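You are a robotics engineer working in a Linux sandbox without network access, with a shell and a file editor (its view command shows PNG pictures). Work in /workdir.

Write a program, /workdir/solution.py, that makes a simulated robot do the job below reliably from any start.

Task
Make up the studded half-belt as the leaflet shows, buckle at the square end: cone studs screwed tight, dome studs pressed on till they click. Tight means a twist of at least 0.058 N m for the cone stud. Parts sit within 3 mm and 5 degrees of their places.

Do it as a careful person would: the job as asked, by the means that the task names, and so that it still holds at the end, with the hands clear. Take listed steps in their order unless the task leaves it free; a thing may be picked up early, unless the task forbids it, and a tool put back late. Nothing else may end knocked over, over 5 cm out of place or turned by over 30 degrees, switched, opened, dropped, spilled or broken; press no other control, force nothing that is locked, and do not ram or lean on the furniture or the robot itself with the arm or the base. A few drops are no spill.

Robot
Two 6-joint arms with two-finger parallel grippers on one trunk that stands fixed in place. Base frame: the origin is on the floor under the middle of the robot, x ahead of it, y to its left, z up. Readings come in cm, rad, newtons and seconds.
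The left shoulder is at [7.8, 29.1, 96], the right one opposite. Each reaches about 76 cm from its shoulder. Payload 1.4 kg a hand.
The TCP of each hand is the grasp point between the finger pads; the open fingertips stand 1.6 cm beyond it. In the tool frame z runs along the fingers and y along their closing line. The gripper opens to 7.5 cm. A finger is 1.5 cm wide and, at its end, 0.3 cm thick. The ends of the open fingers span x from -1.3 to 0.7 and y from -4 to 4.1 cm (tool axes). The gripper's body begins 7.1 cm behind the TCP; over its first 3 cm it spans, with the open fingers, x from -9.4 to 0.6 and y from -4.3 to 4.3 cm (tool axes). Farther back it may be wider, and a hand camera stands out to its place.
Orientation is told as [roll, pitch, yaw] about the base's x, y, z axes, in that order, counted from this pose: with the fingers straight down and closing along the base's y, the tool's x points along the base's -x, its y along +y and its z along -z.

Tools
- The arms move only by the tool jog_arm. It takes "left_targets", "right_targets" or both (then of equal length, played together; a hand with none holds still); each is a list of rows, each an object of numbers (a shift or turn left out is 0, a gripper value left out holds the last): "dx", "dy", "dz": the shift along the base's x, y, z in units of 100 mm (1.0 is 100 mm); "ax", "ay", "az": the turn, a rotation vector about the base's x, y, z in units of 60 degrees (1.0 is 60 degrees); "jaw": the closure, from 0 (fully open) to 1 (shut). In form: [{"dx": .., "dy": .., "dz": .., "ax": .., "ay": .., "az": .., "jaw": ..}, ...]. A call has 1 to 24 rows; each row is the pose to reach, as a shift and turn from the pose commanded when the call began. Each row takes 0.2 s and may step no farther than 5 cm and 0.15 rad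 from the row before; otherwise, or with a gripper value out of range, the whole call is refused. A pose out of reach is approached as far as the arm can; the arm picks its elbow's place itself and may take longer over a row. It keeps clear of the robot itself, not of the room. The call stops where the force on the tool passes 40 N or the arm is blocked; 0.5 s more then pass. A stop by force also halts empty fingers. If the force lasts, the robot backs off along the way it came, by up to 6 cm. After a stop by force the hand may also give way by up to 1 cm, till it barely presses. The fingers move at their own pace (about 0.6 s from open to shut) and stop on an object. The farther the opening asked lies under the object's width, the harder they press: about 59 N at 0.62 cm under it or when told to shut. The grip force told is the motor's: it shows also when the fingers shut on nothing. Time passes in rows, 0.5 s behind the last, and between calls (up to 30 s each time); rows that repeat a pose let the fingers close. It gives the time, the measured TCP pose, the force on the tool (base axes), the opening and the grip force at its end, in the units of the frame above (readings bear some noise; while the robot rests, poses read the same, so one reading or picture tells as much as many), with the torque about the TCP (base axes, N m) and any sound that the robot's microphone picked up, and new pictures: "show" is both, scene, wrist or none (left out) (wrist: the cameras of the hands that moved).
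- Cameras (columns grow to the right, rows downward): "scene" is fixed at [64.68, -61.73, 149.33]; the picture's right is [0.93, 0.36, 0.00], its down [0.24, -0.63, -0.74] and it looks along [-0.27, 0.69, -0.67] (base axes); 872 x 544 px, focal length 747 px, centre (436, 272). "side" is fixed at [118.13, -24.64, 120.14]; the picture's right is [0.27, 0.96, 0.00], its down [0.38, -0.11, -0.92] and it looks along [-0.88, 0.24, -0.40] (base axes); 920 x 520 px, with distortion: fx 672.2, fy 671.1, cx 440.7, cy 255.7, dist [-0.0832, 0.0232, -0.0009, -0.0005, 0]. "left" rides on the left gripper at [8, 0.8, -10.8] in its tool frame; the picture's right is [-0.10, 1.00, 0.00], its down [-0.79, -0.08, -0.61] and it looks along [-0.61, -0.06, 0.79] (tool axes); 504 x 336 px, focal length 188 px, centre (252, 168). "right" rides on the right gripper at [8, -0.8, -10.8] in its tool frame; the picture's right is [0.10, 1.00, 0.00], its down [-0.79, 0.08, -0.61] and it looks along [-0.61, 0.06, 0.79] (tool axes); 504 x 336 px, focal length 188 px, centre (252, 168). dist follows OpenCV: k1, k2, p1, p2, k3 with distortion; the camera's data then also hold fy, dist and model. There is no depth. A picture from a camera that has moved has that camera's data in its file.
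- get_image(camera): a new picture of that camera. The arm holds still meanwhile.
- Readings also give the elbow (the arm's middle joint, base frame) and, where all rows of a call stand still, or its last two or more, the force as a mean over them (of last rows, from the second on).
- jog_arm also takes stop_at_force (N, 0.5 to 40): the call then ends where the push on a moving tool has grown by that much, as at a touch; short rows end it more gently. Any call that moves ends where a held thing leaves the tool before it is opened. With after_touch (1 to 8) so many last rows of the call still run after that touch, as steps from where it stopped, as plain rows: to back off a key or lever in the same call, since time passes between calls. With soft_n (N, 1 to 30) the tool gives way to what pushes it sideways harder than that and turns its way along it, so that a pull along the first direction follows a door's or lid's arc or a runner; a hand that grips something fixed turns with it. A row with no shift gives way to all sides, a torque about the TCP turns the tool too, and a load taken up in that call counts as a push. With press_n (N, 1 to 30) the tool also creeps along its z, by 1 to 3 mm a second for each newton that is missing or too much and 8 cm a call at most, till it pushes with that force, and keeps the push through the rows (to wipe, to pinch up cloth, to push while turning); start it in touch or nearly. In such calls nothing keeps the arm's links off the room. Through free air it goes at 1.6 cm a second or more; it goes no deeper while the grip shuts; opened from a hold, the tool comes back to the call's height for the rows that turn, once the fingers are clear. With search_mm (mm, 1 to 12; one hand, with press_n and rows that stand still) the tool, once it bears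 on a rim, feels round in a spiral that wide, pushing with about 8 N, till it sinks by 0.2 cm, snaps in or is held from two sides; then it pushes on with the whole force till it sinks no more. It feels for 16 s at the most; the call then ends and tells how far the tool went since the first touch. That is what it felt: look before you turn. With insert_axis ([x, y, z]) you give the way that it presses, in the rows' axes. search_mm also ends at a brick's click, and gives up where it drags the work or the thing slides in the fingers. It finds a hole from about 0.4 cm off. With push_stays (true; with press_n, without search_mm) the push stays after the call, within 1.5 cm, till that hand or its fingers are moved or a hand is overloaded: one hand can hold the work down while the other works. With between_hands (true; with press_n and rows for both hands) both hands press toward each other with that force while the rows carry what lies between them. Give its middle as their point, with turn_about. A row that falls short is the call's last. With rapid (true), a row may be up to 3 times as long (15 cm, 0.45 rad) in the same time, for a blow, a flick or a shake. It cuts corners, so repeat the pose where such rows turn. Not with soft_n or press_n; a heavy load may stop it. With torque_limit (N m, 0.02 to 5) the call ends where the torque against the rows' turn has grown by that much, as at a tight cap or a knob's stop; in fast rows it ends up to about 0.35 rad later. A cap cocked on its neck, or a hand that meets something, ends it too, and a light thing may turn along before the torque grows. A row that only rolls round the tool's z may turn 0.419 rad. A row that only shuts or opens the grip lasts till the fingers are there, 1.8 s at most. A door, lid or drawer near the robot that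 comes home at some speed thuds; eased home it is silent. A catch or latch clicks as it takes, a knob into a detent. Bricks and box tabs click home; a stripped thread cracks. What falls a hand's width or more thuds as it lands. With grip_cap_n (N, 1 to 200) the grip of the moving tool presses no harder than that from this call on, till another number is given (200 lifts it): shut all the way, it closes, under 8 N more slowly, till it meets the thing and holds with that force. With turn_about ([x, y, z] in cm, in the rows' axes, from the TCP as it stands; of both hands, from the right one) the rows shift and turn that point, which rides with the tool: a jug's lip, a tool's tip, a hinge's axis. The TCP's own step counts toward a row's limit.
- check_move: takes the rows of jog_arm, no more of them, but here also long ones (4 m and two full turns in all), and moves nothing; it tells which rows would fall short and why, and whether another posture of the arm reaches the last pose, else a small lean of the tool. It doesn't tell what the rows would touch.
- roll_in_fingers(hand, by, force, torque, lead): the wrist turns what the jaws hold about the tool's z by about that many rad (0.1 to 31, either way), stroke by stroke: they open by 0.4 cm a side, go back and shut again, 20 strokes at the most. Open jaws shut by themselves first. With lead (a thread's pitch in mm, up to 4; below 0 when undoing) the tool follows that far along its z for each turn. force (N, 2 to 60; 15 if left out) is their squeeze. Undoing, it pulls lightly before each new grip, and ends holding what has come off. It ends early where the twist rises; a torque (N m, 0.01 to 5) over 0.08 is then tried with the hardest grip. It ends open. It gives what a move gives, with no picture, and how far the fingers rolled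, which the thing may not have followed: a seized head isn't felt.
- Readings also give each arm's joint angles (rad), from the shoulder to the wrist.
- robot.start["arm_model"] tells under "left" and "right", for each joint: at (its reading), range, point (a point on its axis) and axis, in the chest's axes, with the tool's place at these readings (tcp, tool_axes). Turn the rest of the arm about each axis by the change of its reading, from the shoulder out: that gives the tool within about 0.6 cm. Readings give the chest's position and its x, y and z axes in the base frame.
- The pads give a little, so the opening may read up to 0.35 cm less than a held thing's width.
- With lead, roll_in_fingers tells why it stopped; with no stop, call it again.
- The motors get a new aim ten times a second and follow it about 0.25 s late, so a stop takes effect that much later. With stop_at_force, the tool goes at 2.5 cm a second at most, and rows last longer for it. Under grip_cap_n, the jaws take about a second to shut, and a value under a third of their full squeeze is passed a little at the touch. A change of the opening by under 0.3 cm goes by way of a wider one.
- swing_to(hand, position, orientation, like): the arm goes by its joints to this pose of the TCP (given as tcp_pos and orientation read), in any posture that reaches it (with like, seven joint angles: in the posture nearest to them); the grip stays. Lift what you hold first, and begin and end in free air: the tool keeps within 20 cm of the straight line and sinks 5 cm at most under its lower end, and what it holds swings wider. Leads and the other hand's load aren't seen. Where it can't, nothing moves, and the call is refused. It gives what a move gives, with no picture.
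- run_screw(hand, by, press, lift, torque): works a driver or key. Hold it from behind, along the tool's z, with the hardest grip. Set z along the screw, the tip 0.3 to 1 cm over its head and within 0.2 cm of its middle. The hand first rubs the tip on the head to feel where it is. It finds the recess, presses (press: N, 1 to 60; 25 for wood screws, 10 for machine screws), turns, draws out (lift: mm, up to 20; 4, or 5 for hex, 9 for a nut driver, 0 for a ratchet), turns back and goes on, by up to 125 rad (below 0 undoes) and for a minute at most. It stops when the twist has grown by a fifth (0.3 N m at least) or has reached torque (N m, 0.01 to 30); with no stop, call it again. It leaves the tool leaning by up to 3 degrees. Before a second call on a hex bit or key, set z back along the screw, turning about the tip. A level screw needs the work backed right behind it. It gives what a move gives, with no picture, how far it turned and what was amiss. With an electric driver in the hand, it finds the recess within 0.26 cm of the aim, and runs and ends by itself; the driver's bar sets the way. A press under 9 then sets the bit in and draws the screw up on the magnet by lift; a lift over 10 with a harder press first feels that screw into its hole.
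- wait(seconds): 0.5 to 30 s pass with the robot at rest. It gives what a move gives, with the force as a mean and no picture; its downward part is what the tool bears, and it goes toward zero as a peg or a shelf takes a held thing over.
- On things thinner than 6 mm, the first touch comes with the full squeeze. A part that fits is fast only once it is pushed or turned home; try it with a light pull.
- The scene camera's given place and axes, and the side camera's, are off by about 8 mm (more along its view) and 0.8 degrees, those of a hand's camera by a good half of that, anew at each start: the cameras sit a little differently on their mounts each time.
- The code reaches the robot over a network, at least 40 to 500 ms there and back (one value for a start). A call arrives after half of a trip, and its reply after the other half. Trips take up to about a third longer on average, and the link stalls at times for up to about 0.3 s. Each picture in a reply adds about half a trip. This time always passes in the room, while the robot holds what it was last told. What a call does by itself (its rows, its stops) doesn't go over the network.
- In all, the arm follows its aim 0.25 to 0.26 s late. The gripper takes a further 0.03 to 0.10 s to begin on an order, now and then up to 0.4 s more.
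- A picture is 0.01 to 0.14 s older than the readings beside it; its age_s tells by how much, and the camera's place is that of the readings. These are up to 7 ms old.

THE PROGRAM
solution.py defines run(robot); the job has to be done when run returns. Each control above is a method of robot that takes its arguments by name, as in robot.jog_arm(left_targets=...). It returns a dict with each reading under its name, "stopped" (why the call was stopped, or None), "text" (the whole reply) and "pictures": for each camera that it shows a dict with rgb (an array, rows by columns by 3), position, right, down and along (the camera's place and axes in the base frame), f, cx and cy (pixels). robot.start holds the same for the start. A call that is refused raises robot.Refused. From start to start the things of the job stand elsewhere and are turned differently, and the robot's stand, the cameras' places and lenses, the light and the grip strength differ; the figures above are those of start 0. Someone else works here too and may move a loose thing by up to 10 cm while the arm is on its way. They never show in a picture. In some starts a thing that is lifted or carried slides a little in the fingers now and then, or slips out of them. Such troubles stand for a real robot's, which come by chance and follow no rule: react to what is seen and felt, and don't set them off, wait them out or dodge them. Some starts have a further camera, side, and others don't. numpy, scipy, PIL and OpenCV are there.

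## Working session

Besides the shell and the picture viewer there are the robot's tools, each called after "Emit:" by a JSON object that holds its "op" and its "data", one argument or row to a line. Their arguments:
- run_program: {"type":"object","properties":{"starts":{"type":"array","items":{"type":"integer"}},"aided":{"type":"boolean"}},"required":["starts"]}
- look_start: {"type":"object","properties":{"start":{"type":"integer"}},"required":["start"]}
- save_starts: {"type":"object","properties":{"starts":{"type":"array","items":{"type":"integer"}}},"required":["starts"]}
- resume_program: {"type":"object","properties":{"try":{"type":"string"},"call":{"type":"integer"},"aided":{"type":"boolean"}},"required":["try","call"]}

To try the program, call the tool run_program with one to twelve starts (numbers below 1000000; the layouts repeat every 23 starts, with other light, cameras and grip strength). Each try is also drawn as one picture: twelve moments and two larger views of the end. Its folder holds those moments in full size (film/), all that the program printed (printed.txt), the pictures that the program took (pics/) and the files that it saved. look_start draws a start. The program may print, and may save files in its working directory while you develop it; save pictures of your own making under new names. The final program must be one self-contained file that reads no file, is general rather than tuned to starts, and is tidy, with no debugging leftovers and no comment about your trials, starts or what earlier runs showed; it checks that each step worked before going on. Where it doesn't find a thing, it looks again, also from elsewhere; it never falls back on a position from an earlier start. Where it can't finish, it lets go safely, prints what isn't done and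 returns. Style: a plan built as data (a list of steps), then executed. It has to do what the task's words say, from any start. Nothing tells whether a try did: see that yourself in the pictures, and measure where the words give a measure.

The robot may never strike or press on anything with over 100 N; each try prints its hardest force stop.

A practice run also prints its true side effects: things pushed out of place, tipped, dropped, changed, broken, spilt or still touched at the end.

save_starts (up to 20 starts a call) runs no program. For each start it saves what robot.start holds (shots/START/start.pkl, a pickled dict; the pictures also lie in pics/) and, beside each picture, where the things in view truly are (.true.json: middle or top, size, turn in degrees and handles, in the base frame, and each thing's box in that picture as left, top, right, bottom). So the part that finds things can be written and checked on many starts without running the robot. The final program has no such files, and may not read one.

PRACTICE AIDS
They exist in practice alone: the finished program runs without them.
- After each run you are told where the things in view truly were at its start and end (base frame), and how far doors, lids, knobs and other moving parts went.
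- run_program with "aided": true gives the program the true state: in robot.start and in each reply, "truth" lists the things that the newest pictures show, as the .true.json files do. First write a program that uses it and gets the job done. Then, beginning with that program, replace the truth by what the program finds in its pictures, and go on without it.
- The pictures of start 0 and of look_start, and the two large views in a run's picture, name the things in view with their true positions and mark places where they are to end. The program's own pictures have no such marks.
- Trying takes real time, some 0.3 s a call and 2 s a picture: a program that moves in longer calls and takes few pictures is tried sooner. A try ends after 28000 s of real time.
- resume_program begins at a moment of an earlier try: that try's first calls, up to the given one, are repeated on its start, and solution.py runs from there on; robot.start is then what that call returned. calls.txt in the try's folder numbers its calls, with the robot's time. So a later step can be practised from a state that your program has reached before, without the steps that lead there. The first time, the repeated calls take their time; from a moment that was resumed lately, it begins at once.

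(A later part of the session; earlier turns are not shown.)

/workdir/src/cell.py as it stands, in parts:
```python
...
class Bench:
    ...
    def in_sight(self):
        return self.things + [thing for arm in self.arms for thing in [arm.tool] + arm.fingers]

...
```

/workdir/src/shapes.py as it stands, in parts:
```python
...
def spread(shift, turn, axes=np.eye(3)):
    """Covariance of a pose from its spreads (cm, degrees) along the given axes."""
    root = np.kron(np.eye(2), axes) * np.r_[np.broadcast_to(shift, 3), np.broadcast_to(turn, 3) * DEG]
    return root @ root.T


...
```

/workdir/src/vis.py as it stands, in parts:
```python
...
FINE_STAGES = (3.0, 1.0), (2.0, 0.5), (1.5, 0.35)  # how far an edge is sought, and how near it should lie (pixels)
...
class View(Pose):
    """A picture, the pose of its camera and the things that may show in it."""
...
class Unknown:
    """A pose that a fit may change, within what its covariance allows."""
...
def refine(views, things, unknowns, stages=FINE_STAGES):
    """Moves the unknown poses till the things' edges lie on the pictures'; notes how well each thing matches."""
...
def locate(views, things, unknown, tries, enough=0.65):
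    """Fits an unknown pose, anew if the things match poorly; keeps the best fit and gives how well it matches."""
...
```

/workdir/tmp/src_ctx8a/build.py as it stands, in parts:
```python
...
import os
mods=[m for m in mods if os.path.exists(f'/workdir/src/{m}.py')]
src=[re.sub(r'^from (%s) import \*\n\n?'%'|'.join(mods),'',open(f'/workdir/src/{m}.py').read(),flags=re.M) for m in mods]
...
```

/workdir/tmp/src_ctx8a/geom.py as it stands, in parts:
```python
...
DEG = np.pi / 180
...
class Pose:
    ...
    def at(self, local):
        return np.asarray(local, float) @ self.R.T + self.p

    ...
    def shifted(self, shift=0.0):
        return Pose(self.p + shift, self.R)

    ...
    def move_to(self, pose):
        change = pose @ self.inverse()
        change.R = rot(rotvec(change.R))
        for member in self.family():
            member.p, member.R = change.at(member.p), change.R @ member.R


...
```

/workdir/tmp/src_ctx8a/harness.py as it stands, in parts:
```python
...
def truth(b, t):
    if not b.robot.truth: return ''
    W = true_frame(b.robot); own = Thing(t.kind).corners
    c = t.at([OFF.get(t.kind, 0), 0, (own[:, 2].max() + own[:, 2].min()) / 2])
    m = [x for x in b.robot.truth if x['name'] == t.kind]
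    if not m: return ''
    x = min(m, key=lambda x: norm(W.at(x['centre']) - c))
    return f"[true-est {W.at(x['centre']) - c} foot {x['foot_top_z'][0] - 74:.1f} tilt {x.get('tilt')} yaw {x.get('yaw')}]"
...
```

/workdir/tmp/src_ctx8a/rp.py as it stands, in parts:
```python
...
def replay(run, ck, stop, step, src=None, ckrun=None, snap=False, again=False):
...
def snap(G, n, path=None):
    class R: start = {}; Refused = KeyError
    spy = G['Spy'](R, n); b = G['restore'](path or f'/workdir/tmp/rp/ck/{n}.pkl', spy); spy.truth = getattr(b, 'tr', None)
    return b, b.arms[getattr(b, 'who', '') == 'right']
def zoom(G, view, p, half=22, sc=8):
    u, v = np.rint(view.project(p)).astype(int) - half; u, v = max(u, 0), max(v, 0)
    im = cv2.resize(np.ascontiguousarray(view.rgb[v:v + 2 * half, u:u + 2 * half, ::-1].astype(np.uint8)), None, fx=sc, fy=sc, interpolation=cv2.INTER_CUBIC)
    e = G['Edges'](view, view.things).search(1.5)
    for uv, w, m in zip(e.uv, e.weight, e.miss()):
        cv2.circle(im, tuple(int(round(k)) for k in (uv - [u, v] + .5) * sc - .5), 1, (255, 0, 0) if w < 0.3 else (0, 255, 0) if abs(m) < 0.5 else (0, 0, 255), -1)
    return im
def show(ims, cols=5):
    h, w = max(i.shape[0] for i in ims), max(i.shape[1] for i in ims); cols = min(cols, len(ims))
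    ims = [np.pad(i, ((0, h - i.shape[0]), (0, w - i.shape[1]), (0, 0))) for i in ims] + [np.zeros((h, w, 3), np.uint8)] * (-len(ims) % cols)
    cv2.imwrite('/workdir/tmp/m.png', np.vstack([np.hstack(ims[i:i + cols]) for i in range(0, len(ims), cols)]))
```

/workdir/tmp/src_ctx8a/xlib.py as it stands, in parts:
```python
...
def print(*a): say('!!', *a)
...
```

```bash
cd /workdir; cat src/survey.py; cat src/harness.py src/xlib.py src/xw.py src/xp.py; cat brief.sh lg.sh
```

```text
from vis import *

# ---------------------------------------------------------------- finding things

SHEENS = {GILT: [(0.1, 0.5, 0.35), (0.26, 1.0, 0.07), (0.04, 0.15, 0.4)],
          BRASS: [(0.08, 1.1, -0.13), (0.05, 0.4, 0.2)], PEWTER: [(-0.11, 0.05, 0.0), (-0.02, 0.01, 0.33)]}
RESTS = {"buckle tab": ("tab rest", -1.64), "ring tab": ("tab rest", -1.16),
         "filler strip": ("filler rest", 0.0), "face strap": ("face rest", 0.0)}
KIT = {"buckle tab": 1, "ring tab": 1, "filler strip": 1, "face strap": 1, "rosette washer": 2, "dome stud": 3, "cone stud": 4}


def likeness(seen, colour, shadow=0.05):
    off = seen - colour
    off[..., 2] -= np.clip(off[..., 2], -shadow, 0)
    return np.exp(-0.5 * ((off / (0.1 + 0.2 * np.abs(colour))) ** 2).sum(-1))


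def candidates(view, kind, foot, count):
    """Scored poses at a height where the picture has the colour and outline of such a thing, the likeliest first."""
    body, is_round = SHAPES[kind].solids[0], kind in ROUND
    top = body.corners[:, 2].max() * (0.5 if is_round else 1)
    cell = 0.25 if is_round else 0.5
    marks = np.arange(-42, 42, cell)
    grid = np.stack(np.meshgrid(marks, marks, [foot + top]), -1)[:, :, 0]
    uv = view.project(grid)
    seen, shown = sample(view.colour, uv), view.shows(uv)
    expected = view.cast(uv.reshape(-1, 2))[1].reshape(seen.shape) if view.things else np.zeros_like(seen)
    on_mat = shown & (norm(expected) == 0)
    seen = seen - (np.median(seen[on_mat], 0) if view.things and on_mat.sum() > 200 else 0)
    explained = (likeness(seen, expected, 0.3) * shown).astype(np.float32)
    fit = np.max([likeness(seen, shade) for shade in [body.colour] + SHEENS.get(body.colour, [])], 0) * shown
    fit = (fit / (fit + explained + 0.1)).astype(np.float32)
    half, found = int((norm(body.corners[:, :2]).max() + 1.2) / cell), []
    for yaw in [0.0] if is_round else np.arange(0, np.pi, 2 / half):
        mask = np.zeros((2 * half + 1, 2 * half + 1), np.uint8)
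        corners = (body.corners @ rot(yaw * UP).T)[:, :2] / cell + half
        cv2.fillConvexPoly(mask, cv2.convexHull(np.rint(corners * 16).astype(np.int32)), 1, shift=4)
        border = np.abs(cv2.distanceTransform(1 - mask, cv2.DIST_L2, 3) * cell - 0.7) < 0.4
        score = cv2.filter2D(fit, -1, mask / mask.sum()) * np.sqrt(np.abs(cv2.filter2D(explained, -1, border / border.sum())))
        score *= (np.clip(grid, *SEARCH_AREA) == grid).all(-1)
        for _ in range(count if is_round else 2):
            i, j = np.unravel_index(score.argmax(), score.shape)
            found.append((score[i, j], Pose(grid[i, j] - top * UP, rot(yaw * UP))))
            cv2.circle(score, (int(j), int(i)), half - 2, 0, -1)
    poses = []
    for score, pose in sorted(found, key=lambda f: -f[0]):
        if score > 0.2 and all(norm(pose.p - other.p) > (1.2 if is_round else 3) for _, other in poses):
            poses.append((score, pose))
    return poses[:count]


def whereabouts(view, thing):
    """The likeliest poses to which a thing has been slid and turned with its riders, going by their colours."""
    box = view.project(thing.corners)
    uv = np.random.default_rng(0).uniform(box.min(0), box.max(0), (20000, 2))
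    depth, colours, owners = view.cast(uv)
    rows = np.concatenate([np.flatnonzero(owners == view.things.index(member))[:20 if member.kind in ROUND else 80]
                           for member in thing.family()])
    points = thing.local(view.p + view.rays(uv[rows]) * depth[rows, None])
    spots, found = thing.p + list(itertools.product(*[np.arange(-14, 14, 0.7)] * 2, [0])), []
    for yaw in thing.yaw + np.arange(0, 360, 4) * DEG:
        seen = sample(view.colour, view.project(spots[:, None] + points @ rot(yaw * UP).T))
        unlike = np.minimum(norm(seen - colours[rows]), 0.4).mean(1)
        found.append((unlike.min(), Pose(spots[unlike.argmin()], rot(yaw * UP))))
    return [pose for _, pose in sorted(found, key=lambda f: f[0])[:4]]


def metal_shown(view, kind, pose):
    """The share of a tab's buckle or ring that shows as bright grey metal."""
    wire = trace(np.c_[WIRES[kind], np.full(len(WIRES[kind]), 0.4)], 0.3, closed=False)[0]
    leather = np.median(sample(view.colour, view.project(pose.at(circle(1.0, 0.6, 12)))), 0)
    seen = sample(view.colour, view.project(pose.at(wire)))
    return np.mean((norm(seen[:, :2]) < 0.17) & (seen[:, 2] > leather[2] + 0.05))


def stands_out(view, thing):
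    """The share of the picture just around a thing that looks as it should without it."""
    ring = trace(cv2.convexHull(view.project(thing.corners).astype(np.float32))[:, 0], 1.0)[0]
    ring = np.vstack([ring + share * (ring - ring.mean(0)) for share in (0.5, 1.0)])
    off = sample(view.colour, ring) - view.cast(ring)[1]
    off[:, 2] -= np.clip(off[:, 2], -0.4, 0.1)
    return np.mean(norm(off) < 0.22)


def support(thing, others):
    """The height of the highest of some other things under a thing."""
    body = thing.at(thing.shape.solids[0].corners) * [1, 1, 0]
    under = np.vstack([body.mean(0) + share * (body - body.mean(0)) for share in np.linspace(0.1, 0.9, 7)])
    heights = np.arange(0.03, 3, 0.1)
    points = under + heights[:, None, None] * UP
    return max([0.0] + [height + 0.05 for other in others + thing.riders if other is not thing and other.distance(thing.p) < 13
                        for height in heights[(other.distance(points) < 0).any(1)]])


def find(view, kind, feet, count=1):
    """Up to count things of a kind that the view shows besides those known, standing at one of some heights."""
    known, found = list(view.things), []
    ends = (0, np.pi) if kind in WIRES else (0,)
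    for foot in feet:
        for (score, pose), end in itertools.product(candidates(view, kind, foot, count + 2), ends):
            thing = Thing(kind, pose.turned(end * UP, pose.p))
            if kind in RESTS and foot == REST_TOP and support(thing, known) == 0:
                thing.riders = [Thing(RESTS[kind][0], thing @ Pose([RESTS[kind][1], 0, -REST_TOP]))]
            view.things = known + thing.family()
            unknown = Unknown(thing, spread((0.2, 0.2, 0), 0) if kind in ROUND else spread((0.7, 0.7, 0), (0, 0, 6)))
            align([view], [thing], unknown)
            refine([view], [thing], [unknown])
            view.things, thing.cov = known, unknown.cov
            if kind in WIRES:
                metal = {other: metal_shown(view, other, thing) for other in WIRES}
                score = metal[kind] if metal[kind] == max(0.5, *metal.values()) else 0
            if kind in ROUND:
                score *= max(0, 5 * stands_out(view, thing) - 3.2)
            owner = view.cast(view.project(thing.at([0.3 * UP])))[2][0]
            if score and thing.match > 0.45 and (owner < 0 or known[owner].kind != kind):
                found.append((score + thing.match - min(abs(support(thing, known) - foot), 0.3), thing))
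    things = []
    for _, thing in sorted(found, key=lambda f: -f[0]):
        if all(norm(thing.p - other.p) > 1.2 for other in things):
            things.append(thing)
    return things[:count]


def camera_pose(picture):
    u, _, vt = np.linalg.svd(np.c_[picture["right"], picture["down"], picture["along"]])
    return Pose(picture["position"], u @ vt)


def find_mat(picture):
    """The camera's pose in the work frame, which lies on the bench under the mat, with x toward the strap's round end."""
    for height in (74, 70, 78, 66, 82, 86):
        view, found = View(picture, camera_pose(picture).shifted([-50, 0, -height])), []
        for (_, pose), end in itertools.product(candidates(view, "backing strap", 0, 2), (0, np.pi)):
            pose = pose.turned(end * UP, pose.at([-0.5, 0, 0]))
            mat, strap = Thing("mat", pose), Thing("backing strap", pose)
            view.things, mat.riders = [mat, strap], [strap]
            both = Unknown(mat, spread(0.5, (0.8, 0.8, 1.5)) + spread((0, 0, 3), 0, view.R))
            align([view], view.things, both)
            refine([view], view.things, [both])
            if min(mat.match, strap.match) > 0.55:
                found.append((mat.match + strap.match, mat.inverse() @ view))
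        if found:
            return max(found, key=lambda f: f[0])[1]
    return None


def find_washers(view):
    """The two washers and the bar that they lie on."""
    known, best = list(view.things), (1.6, [])
    for (_, a), (_, b) in itertools.combinations(candidates(view, "rosette washer", REST_TOP, 5), 2):
        if 2.6 < norm(a.p - b.p) < 8:
            rest = Thing("washer rest", Pose((a.p + b.p) / 2 - REST_TOP * UP, rot(bearing(a.p - b.p) * UP)))
            group = [Thing("rosette washer", a), Thing("rosette washer", b), rest]
            view.things = known + group
            unknowns = [Unknown(t, spread((0.5, 0.5, 0), (0, 0, 4 * (t is rest)))) for t in group]
            for unknown in unknowns[::-1]:
                align([view], [unknown.pose], unknown)
            refine([view], group, unknowns)
            best = max(best, (sum(t.match for t in group), group), key=lambda f: f[0])
    view.things = known
    return best[1]


def find_kit(view, kinds, astray):
    """Adds to the view the missing parts and the rests under them. Kinds that have gone astray may lie on anything."""
    for kind in kinds:
        missing, found = KIT[kind] - sum(thing.kind == kind for thing in view.things), []
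        if missing == 2 and kind == "rosette washer" and all(thing.kind != "washer rest" for thing in view.things):
            found = find_washers(view)
        if missing and not found and (kind in astray or kind != "rosette washer"):
            feet = (0, MAT_TOP, BACKING_TOP, REST_TOP, FACE_TOP, 2.5) if kind in astray else [REST_TOP * (kind in RESTS)]
            found = find(view, kind, feet, missing)
        for thing in found:
            for member in thing.family():
                member.cov = flat(0.15, 1, member)
            view.things, thing.riders = view.things + thing.family(), []

# ================= dev harness
import pickle, os, sys, time, traceback
np.set_printoptions(precision=2, suppress=True, linewidth=220)
_out = None
def say(*a, **k):
    global _out
    if _out is None: _out = open('out.txt', 'w')
    __import__("builtins").print(*[round(float(x), 2) if isinstance(x, (float, np.floating)) else x for x in a], file=_out, flush=True, **k)
def extra(r):
    return ' | '.join(l for l in r['text'].split('\n') if not l.startswith(('left_', 'right_', 'chest', 't:', 'left joints', 'right joints', 'pictures')))
class Spy:
    def __init__(s, robot, n=0):
        s._r, s.start, s.Refused, s.n, s.log, s.truth = robot, robot.start, robot.Refused, n, [], robot.start.get('truth')
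    def __getattr__(s, name):
        def f(**kw):
            s.n += 1
            r = getattr(s._r, name)(**kw)
            if r.get('truth') and r.get('pictures'): s.truth = r['truth']
            s.log.append((s.n, name, kw, {k: v for k, v in r.items() if k != 'pictures'}))
            e = re.sub(r'stops so far: [^|]*(\| )?', '', extra(r))
            if e and name != 'get_image': say('   #%d' % s.n, e[:110])
            return r
        return f
def draw(view, sc=2):
    im = cv2.resize(np.ascontiguousarray(view.rgb[..., ::-1].astype(np.uint8)), None, fx=sc, fy=sc, interpolation=cv2.INTER_CUBIC)
    e = Edges(view, view.things).search(1.5)
    for uv, w, m in zip(e.uv, e.weight, e.miss()):
        cv2.circle(im, tuple(int(round(k)) for k in (uv + .5) * sc - .5), 0, (255, 0, 0) if w < 0.3 else (0, 255, 0) if abs(m) < 0.5 else (0, 0, 255), -1)
    return im[:460] if view.size[0] < 600 else im
OFF = {'buckle tab': -1.8, 'ring tab': -1.25, 'backing strap': -0.5}
def true_frame(spy):
    if not hasattr(Spy, 'W'):
        L = pickle.load(open('/workdir/tmp/layouts.pkl', 'rb'))
        f = [t for t in spy.truth if t['name'] == 'filler strip'][0]['centre']
        i = min(L, key=lambda i: min(norm(p[:2] - f[:2]) for k, p, R in L[i]['things'] if k == 'filler strip'))
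        k, p, R = L[i]['things'][0]
        Spy.W = Pose(p, rot(round(bearing(R[:, 0]) / (45 * DEG)) * 45 * DEG * UP)).inverse()
    return Spy.W
def truth(b, t):
    if not b.robot.truth: return ''
    W = true_frame(b.robot); own = Thing(t.kind).corners
    c = t.at([OFF.get(t.kind, 0), 0, (own[:, 2].max() + own[:, 2].min()) / 2])
    m = [x for x in b.robot.truth if x['name'] == t.kind]
    if not m: return ''
    x = min(m, key=lambda x: norm(W.at(x['centre']) - c))
    return f"[true-est {W.at(x['centre']) - c} foot {x['foot_top_z'][0] - 74:.1f} tilt {x.get('tilt')} yaw {x.get('yaw')}]"
_look = Bench.look
LOOKS = []
def look(b, arm, *a, **k):
    before = arm.tool.shifted(); g0 = arm.held and arm.tool.inverse() @ arm.held; t = time.time()
    view = _look(b, arm, *a, **k)
    s = ''; LOOKS.append((b.robot.n, arm.name, arm.joints, None, before.p, before.R, arm.tool.p, arm.tool.R, arm.errors, arm.base.p, arm.base.R))
    if arm.held:
        g = arm.tool.inverse() @ arm.held
        s = f'held {g.p - g0.p} {rotvec(g.R @ g0.R.T) / DEG} m={arm.held.match or 0:.2f} {truth(b, arm.held)}'
    low = [f'{t.kind}:{t.match:.1f}' for t in b.things if t.shown > 15 and t.match < 0.3]
    say(f'  look#{b.robot.n}', arm.name[0], arm.tool.p - before.p, round(norm(rotvec(arm.tool.R @ before.R.T)) / DEG, 1), f'M{matching(b.standing()):.2f}', s, *low)
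    os.makedirs('v', exist_ok=True); cv2.imwrite(f'v/{b.robot.n:03d}{arm.name[0]}.jpg', draw(view), [1, 95, cv2.IMWRITE_JPEG_SAMPLING_FACTOR, cv2.IMWRITE_JPEG_SAMPLING_FACTOR_444])
    return view
Bench.look = look
class _P(pickle.Pickler):
    def persistent_id(s, o):
        if isinstance(o, View) and o.size[0] > 600: return ('view', dict(f=o.f, cx=o.centre[0] + .5, cy=o.centre[1] + .5, rgb=o.rgb.astype(np.uint8)), o.p, o.R)
        if isinstance(o, Spy): return ('robot',)
        if isinstance(o, Shape): return ('shape', [k for k, v in SHAPES.items() if v is o][0])
        if isinstance(o, type) and globals().get(o.__name__) is o and o.__module__ == Pose.__module__: return ('class', o.__name__)
def checkpoint(b, tag=''):
    os.makedirs('ck', exist_ok=True)
    with open(f'ck/{b.robot.n}.pkl', 'wb') as f: _P(f).dump((b, getattr(Spy, 'W', None)))
def restore(path, spy):
    class U(pickle.Unpickler):
        def persistent_load(s, k): return spy if k[0] == 'robot' else View(k[1], Pose(*k[2:])) if k[0] == 'view' else SHAPES[k[1]] if k[0] == 'shape' else globals()[k[1]]
    b, W = U(open(path, 'rb')).load()
    if W is not None: Spy.W = W
    Thing.covered = False
    for a in b.arms: vars(a).setdefault("reserve", 0.36); vars(a).setdefault("awkward", [])
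    return b
def st(arm):
    r = arm.reply; n = arm.name
    return f"#{arm.robot.n} F{np.array(r[n+'_wrist_force'])} T{np.array(r[n+'_torque'])} w{r[n+'_grip_width']} g{r[n+'_grasp_force']}"
def rawtruth(b, t):
    W = true_frame(b.robot)
    m = [x for x in b.robot.truth if x['name'] == t.kind]
    return min(m, key=lambda x: norm(W.at(x['centre']) - t.p))

T0 = time.time()
def print(*a): say('!!', *a)
_take_up = take_up
def take_up(b, thing, c):
    y, r, p = Rotation.from_matrix(c.grip.R @ DOWN).as_euler('ZXY') / DEG
    say(f'  take {type(c.grip).__name__} {c.arm.name} cost {c.cost:.1f} pitch {-p:.0f} roll {r:.0f} at {c.grip.point} from {thing.p} to {c.end.p} spare {c.arm.solve(c.start @ c.grip)[1]:.1f} {c.arm.solve(c.end @ c.grip)[1]:.1f}')
    _take_up(b, thing, c); say('   got', st(c.arm))
_carry_out = carry_out
def carry_out(b, step, again):
    say(f'== {step.part} {step.x} #{b.robot.n} t={b.robot.log[-1][3].get("t") if b.robot.log else 0} real={time.time() - T0:.0f}'); checkpoint(b)
    _carry_out(b, step, again)
_run = run
_Bench = Bench
def whole(robot, ck=None, steps=None):
    global leaflet, prepare
    spy = Spy(robot, ck[1] if ck else 0)
    if spy.truth and not ck: true_frame(spy)
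    if steps is not None:
        plan = [leaflet()[i] for i in steps]; leaflet = lambda: plan
    if ck:
        b = restore(f'/workdir/runs/{ck[0]}/ck/{ck[1]}.pkl', spy)
        Bench.__init__ = lambda s, r: vars(s).update(vars(b)); prepare = lambda b, a: None
    try: _run(spy)
    except Exception: say(traceback.format_exc())
    say(f'end real={time.time() - T0:.0f}')
    pickle.dump((spy.log, LOOKS), open('log.pkl', 'wb'))
def run(robot):
    whole(robot, globals().get('CK'), globals().get('STEPS'))
def screw_tight(*a): pass
def run(robot):
    whole(robot, globals().get('CK'), globals().get('STEPS'))
cd /workdir; date; n=${1:-$(ls runs | tail -1 | cut -d_ -f1)}; for d in runs/${n}_start*; do echo -n "${d#runs/}: "; python3 - $d <<'P'
import sys,re
n=0;o=[];step=''
for l in open(sys.argv[1]+'/out.txt'):
    m=re.search(r'#(\d+)',l)
    if m: n=m[1]
    if l.startswith('=='): step=l[3:7]+l.split('#')[0].split()[-1]+'#'+n
    if l.startswith('!! Trouble'): o.append(f'[{step} @{n}] '+l[12:70].strip())
    elif l.startswith('!!'): o.append(l[3:30].strip())
    elif re.match(r'\w*Error',l) or 'leant' in l or 'thud' in l or 'crack' in l: o.append(l[:90].strip())
print('; '.join(o))
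P
done
# lg.sh run from to [width]
cd /workdir; python3 - "$@" <<'P'
import sys,re
a,b=int(sys.argv[2]),int(sys.argv[3]); w=int(sys.argv[4]) if len(sys.argv)>4 else 140; n=0
for l in open(f'runs/{sys.argv[1]}/out.txt'):
    m=re.search(r'#(\d+)',l)
    if m: n=int(m[1])
    if a<=n<=b:
        l=re.sub(r' T\[[^]]*\]','',l); l=re.sub(r'(held \[[^]]*\]) \[[^]]*\]',r'\1',l); l=re.sub(r'\[ +','[',l); l=re.sub(r' +\]',']',l); l=re.sub(r' +',' ',l); l=re.sub(r'(?<![\d])0\.(?=\d)','.',l); l=re.sub(r'-?0\.(?=[ \]])','0',l); l=l.replace('true-est ','').replace('look#','#')
        print(l.strip()[:w])
P
```

```bash
cd /workdir; cat src/geom.py; cat src/shapes.py
```

```text
import contextlib
import functools
import itertools
import re
from collections import namedtuple

import cv2
import numpy as np
from scipy.spatial import ConvexHull
from scipy.spatial.transform import Rotation

# ---------------------------------------------------------------- poses

DEG = np.pi / 180
UP = np.array([0.0, 0.0, 1.0])
DOWN = np.diag([-1.0, 1.0, -1.0])


def rot(vector):
    return Rotation.from_rotvec(np.asarray(vector, float)).as_matrix()


def rotvec(R):
    return Rotation.from_matrix(R).as_rotvec()


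def norm(v):
    return np.linalg.norm(v, axis=-1)


def bearing(v):
    return np.arctan2(v[1], v[0])


def tool_axes(yaw, pitch=0.0, roll=0.0):
    """Axes of a hand whose wrist leans toward its camera by pitch and whose closing line slopes by roll."""
    return Rotation.from_euler("ZXY", [yaw, roll, -pitch]).as_matrix() @ DOWN


class Pose:
    """A place and axes, with the poses that ride along when it moves."""

    def __init__(self, p=(0, 0, 0), R=np.eye(3)):
        self.p, self.R, self.riders = np.array(p, float), np.array(R, float), []

    def __matmul__(self, other):
        return Pose(self.at(other.p), self.R @ other.R)

    def __sub__(self, other):
        return np.r_[self.p - other.p, rotvec(self.R @ other.R.T)]

    def inverse(self):
        return Pose(-self.p @ self.R, self.R.T)

    def at(self, local):
        return np.asarray(local, float) @ self.R.T + self.p

    def local(self, point):
        return (np.asarray(point, float) - self.p) @ self.R

    def shifted(self, shift=0.0):
        return Pose(self.p + shift, self.R)

    def turned(self, vector, about):
        return Pose(about + rot(vector) @ (self.p - about), rot(vector) @ self.R)

    @property
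    def yaw(self):
        return bearing(self.R[:, 0])

    @property
    def tilt(self):
        return np.arccos(np.clip(self.R[2, 2], -1, 1))

    def family(self):
        return [self] + [member for rider in self.riders for member in rider.family()]

    def move_to(self, pose):
        change = pose @ self.inverse()
        change.R = rot(rotvec(change.R))
        for member in self.family():
            member.p, member.R = change.at(member.p), change.R @ member.R


# ---------------------------------------------------------------- arm geometry

UPPER_ARM, FOREARM, FOREARM_BEND = 26.4, np.hypot(24.5, 6.0), np.arctan2(6.0, 24.5)
SHOULDER_OFFSET, WRIST_LINK, WRIST_TO_TCP = 2.0, 7.4, np.array([4.4, 0.0, 16.63])
TRUNK_EDGE = np.array([16.0, 84.5])  # x and z
JOINT_RANGE = np.array([[-2.56, 2.99], [-1.51, 2.03], [0.42, 3.03], [-1.51, 1.51], [0.06, 3.08], [-2.03, 2.03]])


def arm_root(side):
    return np.array([6.0, 30.0 * side, 96.0])


def inverse_kinematics(side, pose, reserve=0.0):
    """Joint angles for a tool pose in the base frame, or for one short of it that leaves a reserve of reach; the reach to spare."""
    wrist = pose.p - pose.R @ WRIST_TO_TCP - arm_root(side)
    azimuth = bearing(wrist)
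    lean, sway, twist = Rotation.from_matrix(rot(-azimuth * UP) @ pose.R @ DOWN).as_euler("YXZ") * [-1, 1, 1]
    out = norm(wrist[:2]) - SHOULDER_OFFSET - WRIST_LINK * np.sin(lean)
    high = wrist[2] + WRIST_LINK * np.cos(lean)
    spare = UPPER_ARM + FOREARM - np.hypot(out, high)
    span = UPPER_ARM + FOREARM - max(spare, reserve)
    out = np.sign(out) * np.sqrt(max(span ** 2 - high ** 2, 0))
    bend = np.arccos(np.clip((span ** 2 - UPPER_ARM ** 2 - FOREARM ** 2) / (2 * UPPER_ARM * FOREARM), -1, 1))
    shoulder = np.arctan2(out, high) - np.arctan2(FOREARM * np.sin(bend), UPPER_ARM + FOREARM * np.cos(bend))
    elbow = bend + FOREARM_BEND
    q = [-azimuth * side, shoulder, elbow, np.pi - lean - shoulder - elbow, np.pi / 2 + sway * side, twist * side]
    return np.array(q), spare


def forward_kinematics(side, q):
    """Tool pose in the base frame, and a point on each joint's axis with its direction."""
    plane = rot(-q[0] * side * UP)
    slope = q[1] + q[2] - FOREARM_BEND
    link = plane @ rot([0, q[1] + q[2] + q[3] - np.pi, 0])
    flange = link @ rot([(q[4] - np.pi / 2) * side, 0, 0])
    points = np.cumsum([arm_root(side), plane[:, 0] * SHOULDER_OFFSET,
                        plane @ [np.sin(q[1]), 0, np.cos(q[1])] * UPPER_ARM,
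                        plane @ [np.sin(slope), 0, np.cos(slope)] * FOREARM,
                        -link[:, 2] * WRIST_LINK, np.zeros(3)], 0)
    axes = np.array([-side * UP, plane[:, 1], plane[:, 1], plane[:, 1], link[:, 0] * side, flange[:, 2] * side])
    R = flange @ rot(q[5] * side * UP) @ DOWN
    return Pose(points[5] + R @ WRIST_TO_TCP, R), points, axes


def trunk_gap(side, q):
    """How much room the forearm and the hand have to the front edge of the plate that the arms stand on."""
    pose, points, _ = forward_kinematics(side, q)
    marks = np.vstack([np.linspace(*points[2:4], 5), points[4], pose.at([(8.5, 0, -11), (-9.4, 5, -8), (-9.4, -5, -8)])])
    return (norm(np.maximum(marks[:, ::2] - TRUNK_EDGE, 0)) - np.repeat([8.5, 2.6], [6, 3])).min()
from geom import *

# ---------------------------------------------------------------- what the things look like (cm)

POSTS = (-11.2, -7.0, -3.4, 0.0, 3.4, 7.0, 11.2)
POST_TOPS = (2.81, 2.51, 2.27, 2.27, 2.27, 2.51, 2.81)
POST_RADII = (0.238, 0.238, 0.172, 0.172, 0.172, 0.238, 0.238)
OUTER_HOLES = {"buckle tab": 2.1, "ring tab": 2.1, "filler strip": 3.4, "face strap": 11.2}
MAT_TOP, BACKING_TOP, FILLER_TOP, FACE_TOP, WASHER_TOP, REST_TOP = 0.37, 0.78, 1.38, 1.73, 2.02, 1.17

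WORK_AREA, SEARCH_AREA = ((-38, -19, -1), (23, 15, 1)), ((-40, -28, -1), (30, 18, 9))
LEAFLET = Pose([0, 17, 0], rot([60 * DEG, 0, 0]))  # the leaflets lean back behind this pose's xy plane

# Colours as log(red / green), log(green / blue) and 0.4 log(green), counted from the mat's grey
GREY, BLACK, BENCH, WOOD = (0.0, 0.0, 0.0), (0.0, 0.0, -0.35), (-0.39, 0.03, 0.15), (0.22, 0.3, 0.21)
TAN, WINE, CREAM, SLATE = (0.33, 0.42, 0.24), (0.47, 0.08, 0.04), (0.08, 0.25, 0.39), (0.05, 0.06, 0.05)
STEEL, PEWTER = (0.0, 0.04, 0.26), (-0.08, 0.04, 0.15)
BRASS, POST_BRASS, GILT = (0.06, 0.8, 0.02), (0.5, 1.1, 0.0), (0.19, 0.75, 0.18)
OUTLINE, DARK_LINE, LIGHT_LINE, RIM, CREASE = range(5)


def circle(radius, z, count):
    a = np.arange(count) * 2 * np.pi / count
    return np.c_[radius * np.cos(a), radius * np.sin(a), np.full(count, z)]


def rounded(x0, x1, half, z, r0=0.0, r1=0.0, arc=8):
    """Corners, anticlockwise, of a rectangle whose ends have the corner radii r0 and r1."""
    centres = [(x1 - r1, r1 - half, r1), (x1 - r1, half - r1, r1), (x0 + r0, half - r0, r0), (x0 + r0, r0 - half, r0)]
    return np.array([(x + r * np.cos(a), y + r * np.sin(a), z) for i, (x, y, r) in enumerate(centres)
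                     for a in np.linspace(i - 1, i, arc if r else 1) * np.pi / 2])


def trace(corners, step, closed=True):
    """Evenly spaced points along a line of corners, and the stride that leads from each to the next."""
    corners = np.vstack([corners, corners[:1]]) if closed else np.asarray(corners)
    run = np.r_[0, np.cumsum(norm(np.diff(corners, axis=0)))]
    marks = np.arange(step / 2, run[-1] - step / 4, step)
    a, b = (np.stack([np.interp(marks + d * step, run, c) for c in corners.T], 1) for d in (-0.1, 0.1))
    return (a + b) / 2, (b - a) * 5


class Solid:
    """A convex piece of a thing."""

    def __init__(self, corners, colour, side_colour=None):
        self.corners, self.colour = np.array(corners, float), colour
        self.planes = np.unique(ConvexHull(self.corners).equations.round(5), axis=0)
        self.colours = np.where(np.abs(self.planes[:, 2:3]) > 0.5, colour, side_colour or colour)


class Shape:
    """The solids of a thing, and the edges and lines by which it is measured."""

    def __init__(self):
        self.solids, self.plates, self.lines, self.rounds = [], [], [], []

    def block(self, low, high):
        self.solids.append(Solid(list(itertools.product(*zip(low, high))), BLACK))
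        return self

    def plate(self, x0, x1, half, z0, z1, colour, r0=0.0, r1=0.0, shade=-0.3):
        self.plates.append((*trace(rounded(x0, x1, half, z1, r0, r1), 0.2), z1 - z0))
        corners = np.vstack([rounded(x0, x1, half, z, r0, r1, 4) for z in (z0, z1)])
        self.solids.append(Solid(corners, colour, (0.7 * colour[0], colour[1], shade)))
        return self

    def line(self, corners, kind, step=0.2, closed=True):
        self.lines.append((*trace(corners, step, closed), kind))
        return self

    def holes(self, places, radius, z):
        for x in places:
            self.line(circle(radius, z, 24) + [x, 0, 0], RIM, 0.12)
        return self

    def turned(self, profile, colour, x=0.0):
        self.rounds.append(np.vstack([circle(r, z, 36) for r, z in profile]) + [x, 0, 0])
        self.solids.append(Solid(np.vstack([circle(r, z, 12) for r, z in profile]) + [x, 0, 0], colour))
        return self

    def skin(self):
        """Points all over the shape, for keeping clear of it."""
        rims = [points[::2] - drop * UP for points, _, thick in self.plates for drop in (0, thick)]
        return np.vstack([solid.corners for solid in self.solids] + rims)

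    def wire(self, path):
        for a, b in zip(path, path[1:] + path[:1]):
            ends = [circle(0.22, z, 6) + [*end, 0] for end in (a, b) for z in (0.08, 0.52)]
            self.solids.append(Solid(np.vstack(ends), STEEL))
        return self


def belt_shape():
    shape = Shape().plate(-17.8, 16.8, 2.01, MAT_TOP, BACKING_TOP, TAN, 0.4, 2.0)
    shape.line(rounded(-17.44, 16.43, 1.65, BACKING_TOP, 0.0, 1.64), DARK_LINE)
    for x, top, r in zip(POSTS, POST_TOPS, POST_RADII):
        shape.turned([(r, BACKING_TOP), (r, top - 0.11), (r - 0.1, top)], STEEL if r > 0.2 else POST_BRASS, x)
    return shape


def tab_shape(wire):
    shape = Shape().plate(-3.63, 4.0, 1.81, 0, 0.6, WINE, 0.3, 0.3)
    return shape.line(rounded(-3.25, 3.65, 1.45, 0.6), LIGHT_LINE).holes((-2.1, 2.1), 0.283, 0.6).wire(wire)


def rest_shape(*bars):
    shape = Shape()
    shape.solids.append(Solid(list(itertools.product(bars, (-0.5, 0.5), (0, 0.5))), WOOD))
    for x in bars:
        shape.plate(x - 0.6, x + 0.6, 3.0, 0, REST_TOP, WOOD, shade=-0.1)
    return shape


def finger_shape(side):
    """A finger whose pad lies at y = 0. Each section gives z, the x of its back and front, and its thickness."""
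    sections = [(1.6, -0.49, 0.66, 0.27), (-1.3, -2.8, 0.71, 0.77), (-3.8, -4.62, 0.76, 1.79), (-7.1, -7.2, 0.8, 2.75)]
    shape = Shape()
    for pair in zip(sections, sections[1:]):
        shape.solids.append(Solid([(x, y * side, z) for z, back, front, thick in pair
                                   for x, y in ((back, 0), (back, 0.25), (front, 0), (front, thick))], BLACK))
        if pair[1] != sections[-1]:
            shape.rounds.append(shape.solids[-1].corners)
    return shape


WIRES = {"buckle tab": [(-3.6, -2.3), (-7.0, -2.35), (-7.45, -1.8), (-7.45, 0), (-3.8, 0), (-7.45, 0), (-7.45, 1.8),
                        (-7.0, 2.35), (-3.6, 2.3)],
         "ring tab": [(-4.0 - 2.4 * np.sin(a), 2.4 * np.cos(a)) for a in np.linspace(-0.2, np.pi + 0.2, 8)]}
ROUND = ("rosette washer", "cone stud", "dome stud")
SHAPES = {
    "mat": Shape().plate(-21.48, 21.48, 4.98, 0, MAT_TOP, GREY),
    "backing strap": belt_shape(),
    "buckle tab": tab_shape(WIRES["buckle tab"]),
    "ring tab": tab_shape(WIRES["ring tab"]),
    "filler strip": Shape().plate(-4.93, 4.93, 1.84, 0, 0.6, CREAM, 0.35, 0.35).holes(POSTS[2:5], 0.23, 0.6),
    "face strap": (Shape().plate(-12.6, 12.6, 2.0, 0, 0.35, SLATE, 0.8, 0.8)
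                   .line(rounded(-12.24, 12.24, 1.65, 0.35, 0.45, 0.45), LIGHT_LINE)
                   .holes(POSTS[2:5], 0.23, 0.35).holes(POSTS[:2] + POSTS[5:], 0.287, 0.35)),
    "rosette washer": Shape().turned([(1.21, 0), (1.21, 0.29)], GILT).holes((0,), 0.272, 0.29),
    "cone stud": Shape().turned([(0.675, 0), (0.675, 0.84), (0.11, 2.0)], PEWTER).line(circle(0.66, 0.89, 24), CREASE, 0.12),
    "dome stud": Shape().turned([(0.765, 0)] + [(0.765 * np.cos(a), 0.63 + 0.585 * np.sin(a))
                                                for a in np.linspace(0, 1.4, 5)], BRASS),
    "tab rest": rest_shape(-3.75, 3.75),
    "filler rest": rest_shape(-2.45, 2.45),
    "face rest": rest_shape(-9.0, 9.0),
    "washer rest": Shape().plate(-4.99, 4.99, 0.79, 0, REST_TOP, WOOD, shade=-0.1),
    "first finger": finger_shape(-1),
    "second finger": finger_shape(1),
    "hand": (Shape().block((-9.4, -5.0, -11.0), (0.6, 5.0, -7.1)).block((-8.5, -4.0, -20.0), (0.0, 4.0, -11.0))
             .block((0.0, -2.2, -14.0), (9.0, 2.2, -11.3))),
    "camera": Shape().block((-1.2, -1.2, -2.5), (1.2, 1.2, -0.01)),
}


class Thing(Pose):
    """A thing in the room, with the covariance of its place and turn."""

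    def __init__(self, kind, pose=Pose()):
        super().__init__(pose.p, pose.R)
        self.kind, self.shape = kind, SHAPES[kind]
        self.cov, self.match, self.shown, self.covered = np.zeros((6, 6)), 0.0, 0, False

    @property
    def corners(self):
        return self.at(np.vstack([solid.corners for solid in self.shape.solids]))

    def distance(self, points):
        """About how far each point is outside the thing."""
        points = self.local(points)
        return np.min([(points @ s.planes[:, :3].T + s.planes[:, 3]).max(-1) for s in self.shape.solids], 0)


def holes(kind):
    return np.outer([-1, 1], [OUTER_HOLES.get(kind, 0), 0, 0])


def misfit(thing, goal):
    """How far each outer hole of a part is from where a goal pose has it."""
    return thing.at(holes(thing.kind)) - goal.at(holes(thing.kind))


def spread(shift, turn, axes=np.eye(3)):
    """Covariance of a pose from its spreads (cm, degrees) along the given axes."""
    root = np.kron(np.eye(2), axes) * np.r_[np.broadcast_to(shift, 3), np.broadcast_to(turn, 3) * DEG]
    return root @ root.T


def flat(shift, turn, thing):
    """The covariance of a thing that can only slide and turn on what it stands on."""
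    return spread((shift, shift, 0), (0, 0, 0 if thing.kind in ROUND else turn))
```

```bash
cd /workdir; sh lg.sh 048_start218 205 262 170 | cut -c1-170; cat src/rp.py
```

```text
#207 l [.01 .01 .05] .1 M.96
seat cone stud .95 [0 0 0] .0 strap [-.05 -.12 0] -.01 [[-.13 -.01 0] foot 2.2 tilt 0 yaw 127.0]
== cone stud -11.2 #207 t=366.6 real=363
take Grip left cost .0 pitch 10 roll 0 at [0 0 .75] from [-4.04 -16.45 0] to [-11.25 -.11 3.17] spare 6.5 7.8
#208 l [-.03 -.01 .14] .1 M.94
#210 l [-.06 -.1 .04] .2 M.97
got #212 F[-.2 0 -2.5] w1.29 g23.4
#213 l [.04 .09 -.05] .3 M.89 held [0 0 0] m=.94 [[-.21 -.12 .26] foot 4.2 tilt 1 yaw -52.0]
#215 l [.04 0 -.03] .2 M.88 held [0 0 0] m=.93 [[-.17 -.1 .23] foot 3.4 tilt 1 yaw -52.0]
#221 l [.05 -.04 .1] .1 M.91 held [-.12 -.04 .41] m=.61 [[-.53 -.21 .9] foot 2.4 tilt 20 yaw -41.0]
sunk 1.01 ahead .42 [.04 -.03 -.22] [.04 -.03 -.22] #221 F[-5.5 2.8 10.7] w1.22 g25.9
#223 l [-.03 -.07 -.18] .2 M.90 held [-.18 -.02 .07] m=.62 [[-.59 -.31 .92] foot 2.9 tilt 20 yaw -41.0]
hooked .48 .85 .83
#224 l [-.02 -.01 -.02] .1 M.87 held [0 0 0] m=.67 [[-.59 -.31 .89] foot 3.3 tilt 20 yaw -41.0]
hooked .91 1.3 .75
#226 l [0 .09 .07] .2 M.86 held [0 0 0] m=.68 [[-.5 -.25 .98] foot 4.9 tilt 13 yaw -41.0]
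#228 l [.01 -.02 -.01] .1 M.86 held [0 0 0] m=.67 [[-.47 -.23 .96] foot 3.9 tilt 13 yaw -41.0]
#233 l [-.01 .02 .02] .1 M.86 held [-.1 .02 -.36] m=.86 [[-.46 -.26 .6] foot 2.7 tilt 13 yaw -41.0]
sunk .5 ahead -.04 [.01 0 .29] [.01 0 .29] #233 F[-4.3 1.7 .3] w1.22 g25.8
#235 l [-.03 .01 -.12] .1 M.84 held [0 0 0] m=.83 [[-.4 -.22 .59] foot 3.8 tilt 13 yaw -41.0]
hooked 1.11 1.29 .7
#237 l [.1 .03 .05] .2 M.93 held [0 0 0] m=.79 [[-.38 -.14 .65] foot 4.6 tilt 6 yaw -41.0]
#240 l [-.01 .01 -.03] .1 M.94 held [0 0 0] m=.81 [[-.36 -.22 .63] foot 3.6 tilt 6 yaw -41.0]
#246 l [.02 -.07 .05] .1 M.87 held [0 0 0] m=.81 [[-.3 -.18 .66] foot 2.7 tilt 6 yaw -41.0]
sunk .67 ahead .22 [-.05 -.06 .12] [-.05 -.06 .12] #246 F[4.2 -2.5 4.8] w1.22 g25.6
#248 l [.01 -.01 -.15] .1 M.90 held [0 0 0] m=.81 [[-.32 -.14 .69] foot 3.6 tilt 6 yaw -41.0]
hooked .87 1.0 .77
#250 l [0 -.01 .11] .1 M.94 held [0 0 0] m=.71 [[-.33 -.13 .69] foot 4.8 tilt 6 yaw -41.0]
#252 l [-.02 .04 0] .1 M.95 held [0 0 0] m=.83 [[-.3 -.17 .7] foot 3.8 tilt 6 yaw -41.0]
#259 l [-.03 0 .08] .1 M.89 held [0 0 0] m=.85 [[-.34 -.16 .67] foot 2.7 tilt 6 yaw -41.0]
sunk .68 ahead .27 [.07 .01 .11] [.07 .01 .11] #259 F[4.4 -1.3 8.4] w1.22 g25.3
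#261 l [.05 .01 -.16] .1 M.89 held [0 0 0] m=.85 [[-.35 -.13 .69] foot 3.3 tilt 6 yaw -41.0]
hooked .58 .71 .73
#262 l [.03 0 -.03] .1 M.90 held [0 0 0] m=.71 [[-.38 -.14 .66] foot 3.8 tilt 6 yaw -41.0]
hooked 1.11 1.3 .75
"""replay(run, ck, stop): feeds a run's logged replies to its own code from a checkpoint till a call"""
import pickle, glob, json, os, cv2, numpy as np
class Stop(BaseException): pass
def pictures(run, log):
    files = sorted(glob.glob(f'/workdir/runs/{run}/pics/*.png'), key=lambda f: int(os.path.basename(f).split('_')[0]))
    want = [(n, kw.get('camera') or [k[:-8] for k in kw if k.endswith('_targets')][0]) for n, name, kw, r in log if name == 'get_image' or kw.get('show') == 'wrist']
    return {n: (c, f) for (n, c), f in zip(want, files[len(files) - len(want):])}
def pic(f):
    return dict(json.load(open(f[:-3] + 'json')), rgb=cv2.imread(f)[..., ::-1].copy())
def replay(run, ck, stop, step, src=None, ckrun=None, snap=False, again=False):
    src = src or f'/workdir/runs/{run}/solution.py'
    G = {'__name__': '<run_path>'}; exec(compile(open(src).read(), src, 'exec'), G)
    G['say'] = lambda *a, **k: print(*[round(float(x), 2) if isinstance(x, (float, np.floating)) else x for x in a])
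    log = pickle.load(open(f'/workdir/runs/{run}/log.pkl', 'rb'))[0]; P = pictures(run, log); L = {e[0]: e for e in log}
    os.makedirs('/workdir/tmp/rp', exist_ok=True); os.chdir('/workdir/tmp/rp')
    class R:
        start = {}; Refused = KeyError
        def __getattr__(s, name):
            def f(**kw):
                if spy.n > stop: spy.n -= 1; raise Stop
                n, nm, _, r = L[spy.n]; assert nm == name, (n, nm, name)
                return dict(r, pictures={P[n][0]: pic(P[n][1])} if n in P else {})
            return f
    spy = G['Spy'](R(), ck); b = G['restore'](f'/workdir/runs/{ckrun or run}/ck/{ck}.pkl', spy)
    if snap:
        G['say'] = lambda *a, **k: 0; old = G['Bench'].look
        def look(b, arm):
            if not arm.reply.get('pictures', {}).get(arm.name): arm.reply = dict(arm.reply, pictures={arm.name: b.picture(arm.name)})
            b.who, b.tr = arm.name, spy.truth; G['checkpoint'](b); return old(b, arm)
        G['Bench'].look = look
    try: G['_carry_out'](b, G['leaflet']()[step], again)
    except Stop: pass
    except G['Trouble'] as t: print('Trouble', t)
    return G, b
def code(src='/workdir/solution.py'):
    G = {'__name__': '<run_path>'}; exec(compile(open(src).read(), src, 'exec'), G)
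    G['say'] = lambda *a, **k: print(*[round(float(x), 2) if isinstance(x, (float, np.floating)) else x for x in a], **k)
    os.makedirs('/workdir/tmp/rp', exist_ok=True); os.chdir('/workdir/tmp/rp'); return G
def snap(G, n, path=None):
    class R: start = {}; Refused = KeyError
    spy = G['Spy'](R, n); b = G['restore'](path or f'/workdir/tmp/rp/ck/{n}.pkl', spy); spy.truth = getattr(b, 'tr', None)
    return b, b.arms[getattr(b, 'who', '') == 'right']
def zoom(G, view, p, half=22, sc=8):
    u, v = np.rint(view.project(p)).astype(int) - half; u, v = max(u, 0), max(v, 0)
    im = cv2.resize(np.ascontiguousarray(view.rgb[v:v + 2 * half, u:u + 2 * half, ::-1].astype(np.uint8)), None, fx=sc, fy=sc, interpolation=cv2.INTER_CUBIC)
    e = G['Edges'](view, view.things).search(1.5)
    for uv, w, m in zip(e.uv, e.weight, e.miss()):
        cv2.circle(im, tuple(int(round(k)) for k in (uv - [u, v] + .5) * sc - .5), 1, (255, 0, 0) if w < 0.3 else (0, 255, 0) if abs(m) < 0.5 else (0, 0, 255), -1)
    return im
def show(ims, cols=5):
    h, w = max(i.shape[0] for i in ims), max(i.shape[1] for i in ims); cols = min(cols, len(ims))
    ims = [np.pad(i, ((0, h - i.shape[0]), (0, w - i.shape[1]), (0, 0))) for i in ims] + [np.zeros((h, w, 3), np.uint8)] * (-len(ims) % cols)
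    cv2.imwrite('/workdir/tmp/m.png', np.vstack([np.hstack(ims[i:i + cols]) for i in range(0, len(ims), cols)]))
```

```bash
cd /workdir/src; export OPENBLAS_NUM_THREADS=1; cat > /workdir/tmp/a1.py <<'E'
import sys; sys.path.insert(0,'/workdir/src')
from rp import *
G,b=replay('048_start218',207,236,9,snap=True)
globals().update({k:v for k,v in G.items() if not k.startswith('__') and k not in('print','show','pictures')})
b,arm=snap(G,221)
view=View(arm.reply['pictures'][arm.name],arm.camera,b.in_sight()); th=arm.held; p0=th.shifted()
ims=[]
refine([view],[th],[Unknown(th,spread(0.015,0.3))],FINE_STAGES[2:]); print(th.match,truth(b,th)); ims.append(zoom(G,view,th.at([0,0,.8]),26,6))
for name,cov in dict(slid=spread((0.2,0.04,0.2),(1.5,2,1.5),arm.tool.R), swung=spread((0.2,0.04,0.2),(1.5,12,1.5),arm.tool.R),swung2=spread((0.1,0.04,0.1),(1.5,15,1.5),arm.tool.R)).items():
    th.move_to(p0); m=locate([view],[th],Unknown(th,cov),3,0.9); print(name,m,th.tilt/DEG,th.p-p0.p,truth(b,th)); ims.append(zoom(G,view,p0.at([0,0,.8]),26,6))
show(ims)
E
python /workdir/tmp/a1.py 2>&1 | tail
```

```text
0.41935483870967744 [true-est [-0.3  -0.19  0.61] foot 2.4 tilt 20 yaw -41.0]
slid 0.5483870967741935 0.4396109422500855 [-0.    0.02 -0.05] [true-est [-0.29 -0.23  0.67] foot 2.4 tilt 20 yaw -41.0]
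swung 0.6 9.302323027109377 [0.06 0.04 0.03] [true-est [-0.22 -0.15  0.6 ] foot 2.4 tilt 20 yaw -41.0]
swung2 0.4482758620689655 7.700619730274379 [0.03 0.01 0.02] [true-est [-0.21 -0.13  0.6 ] foot 2.4 tilt 20 yaw -41.0]
```

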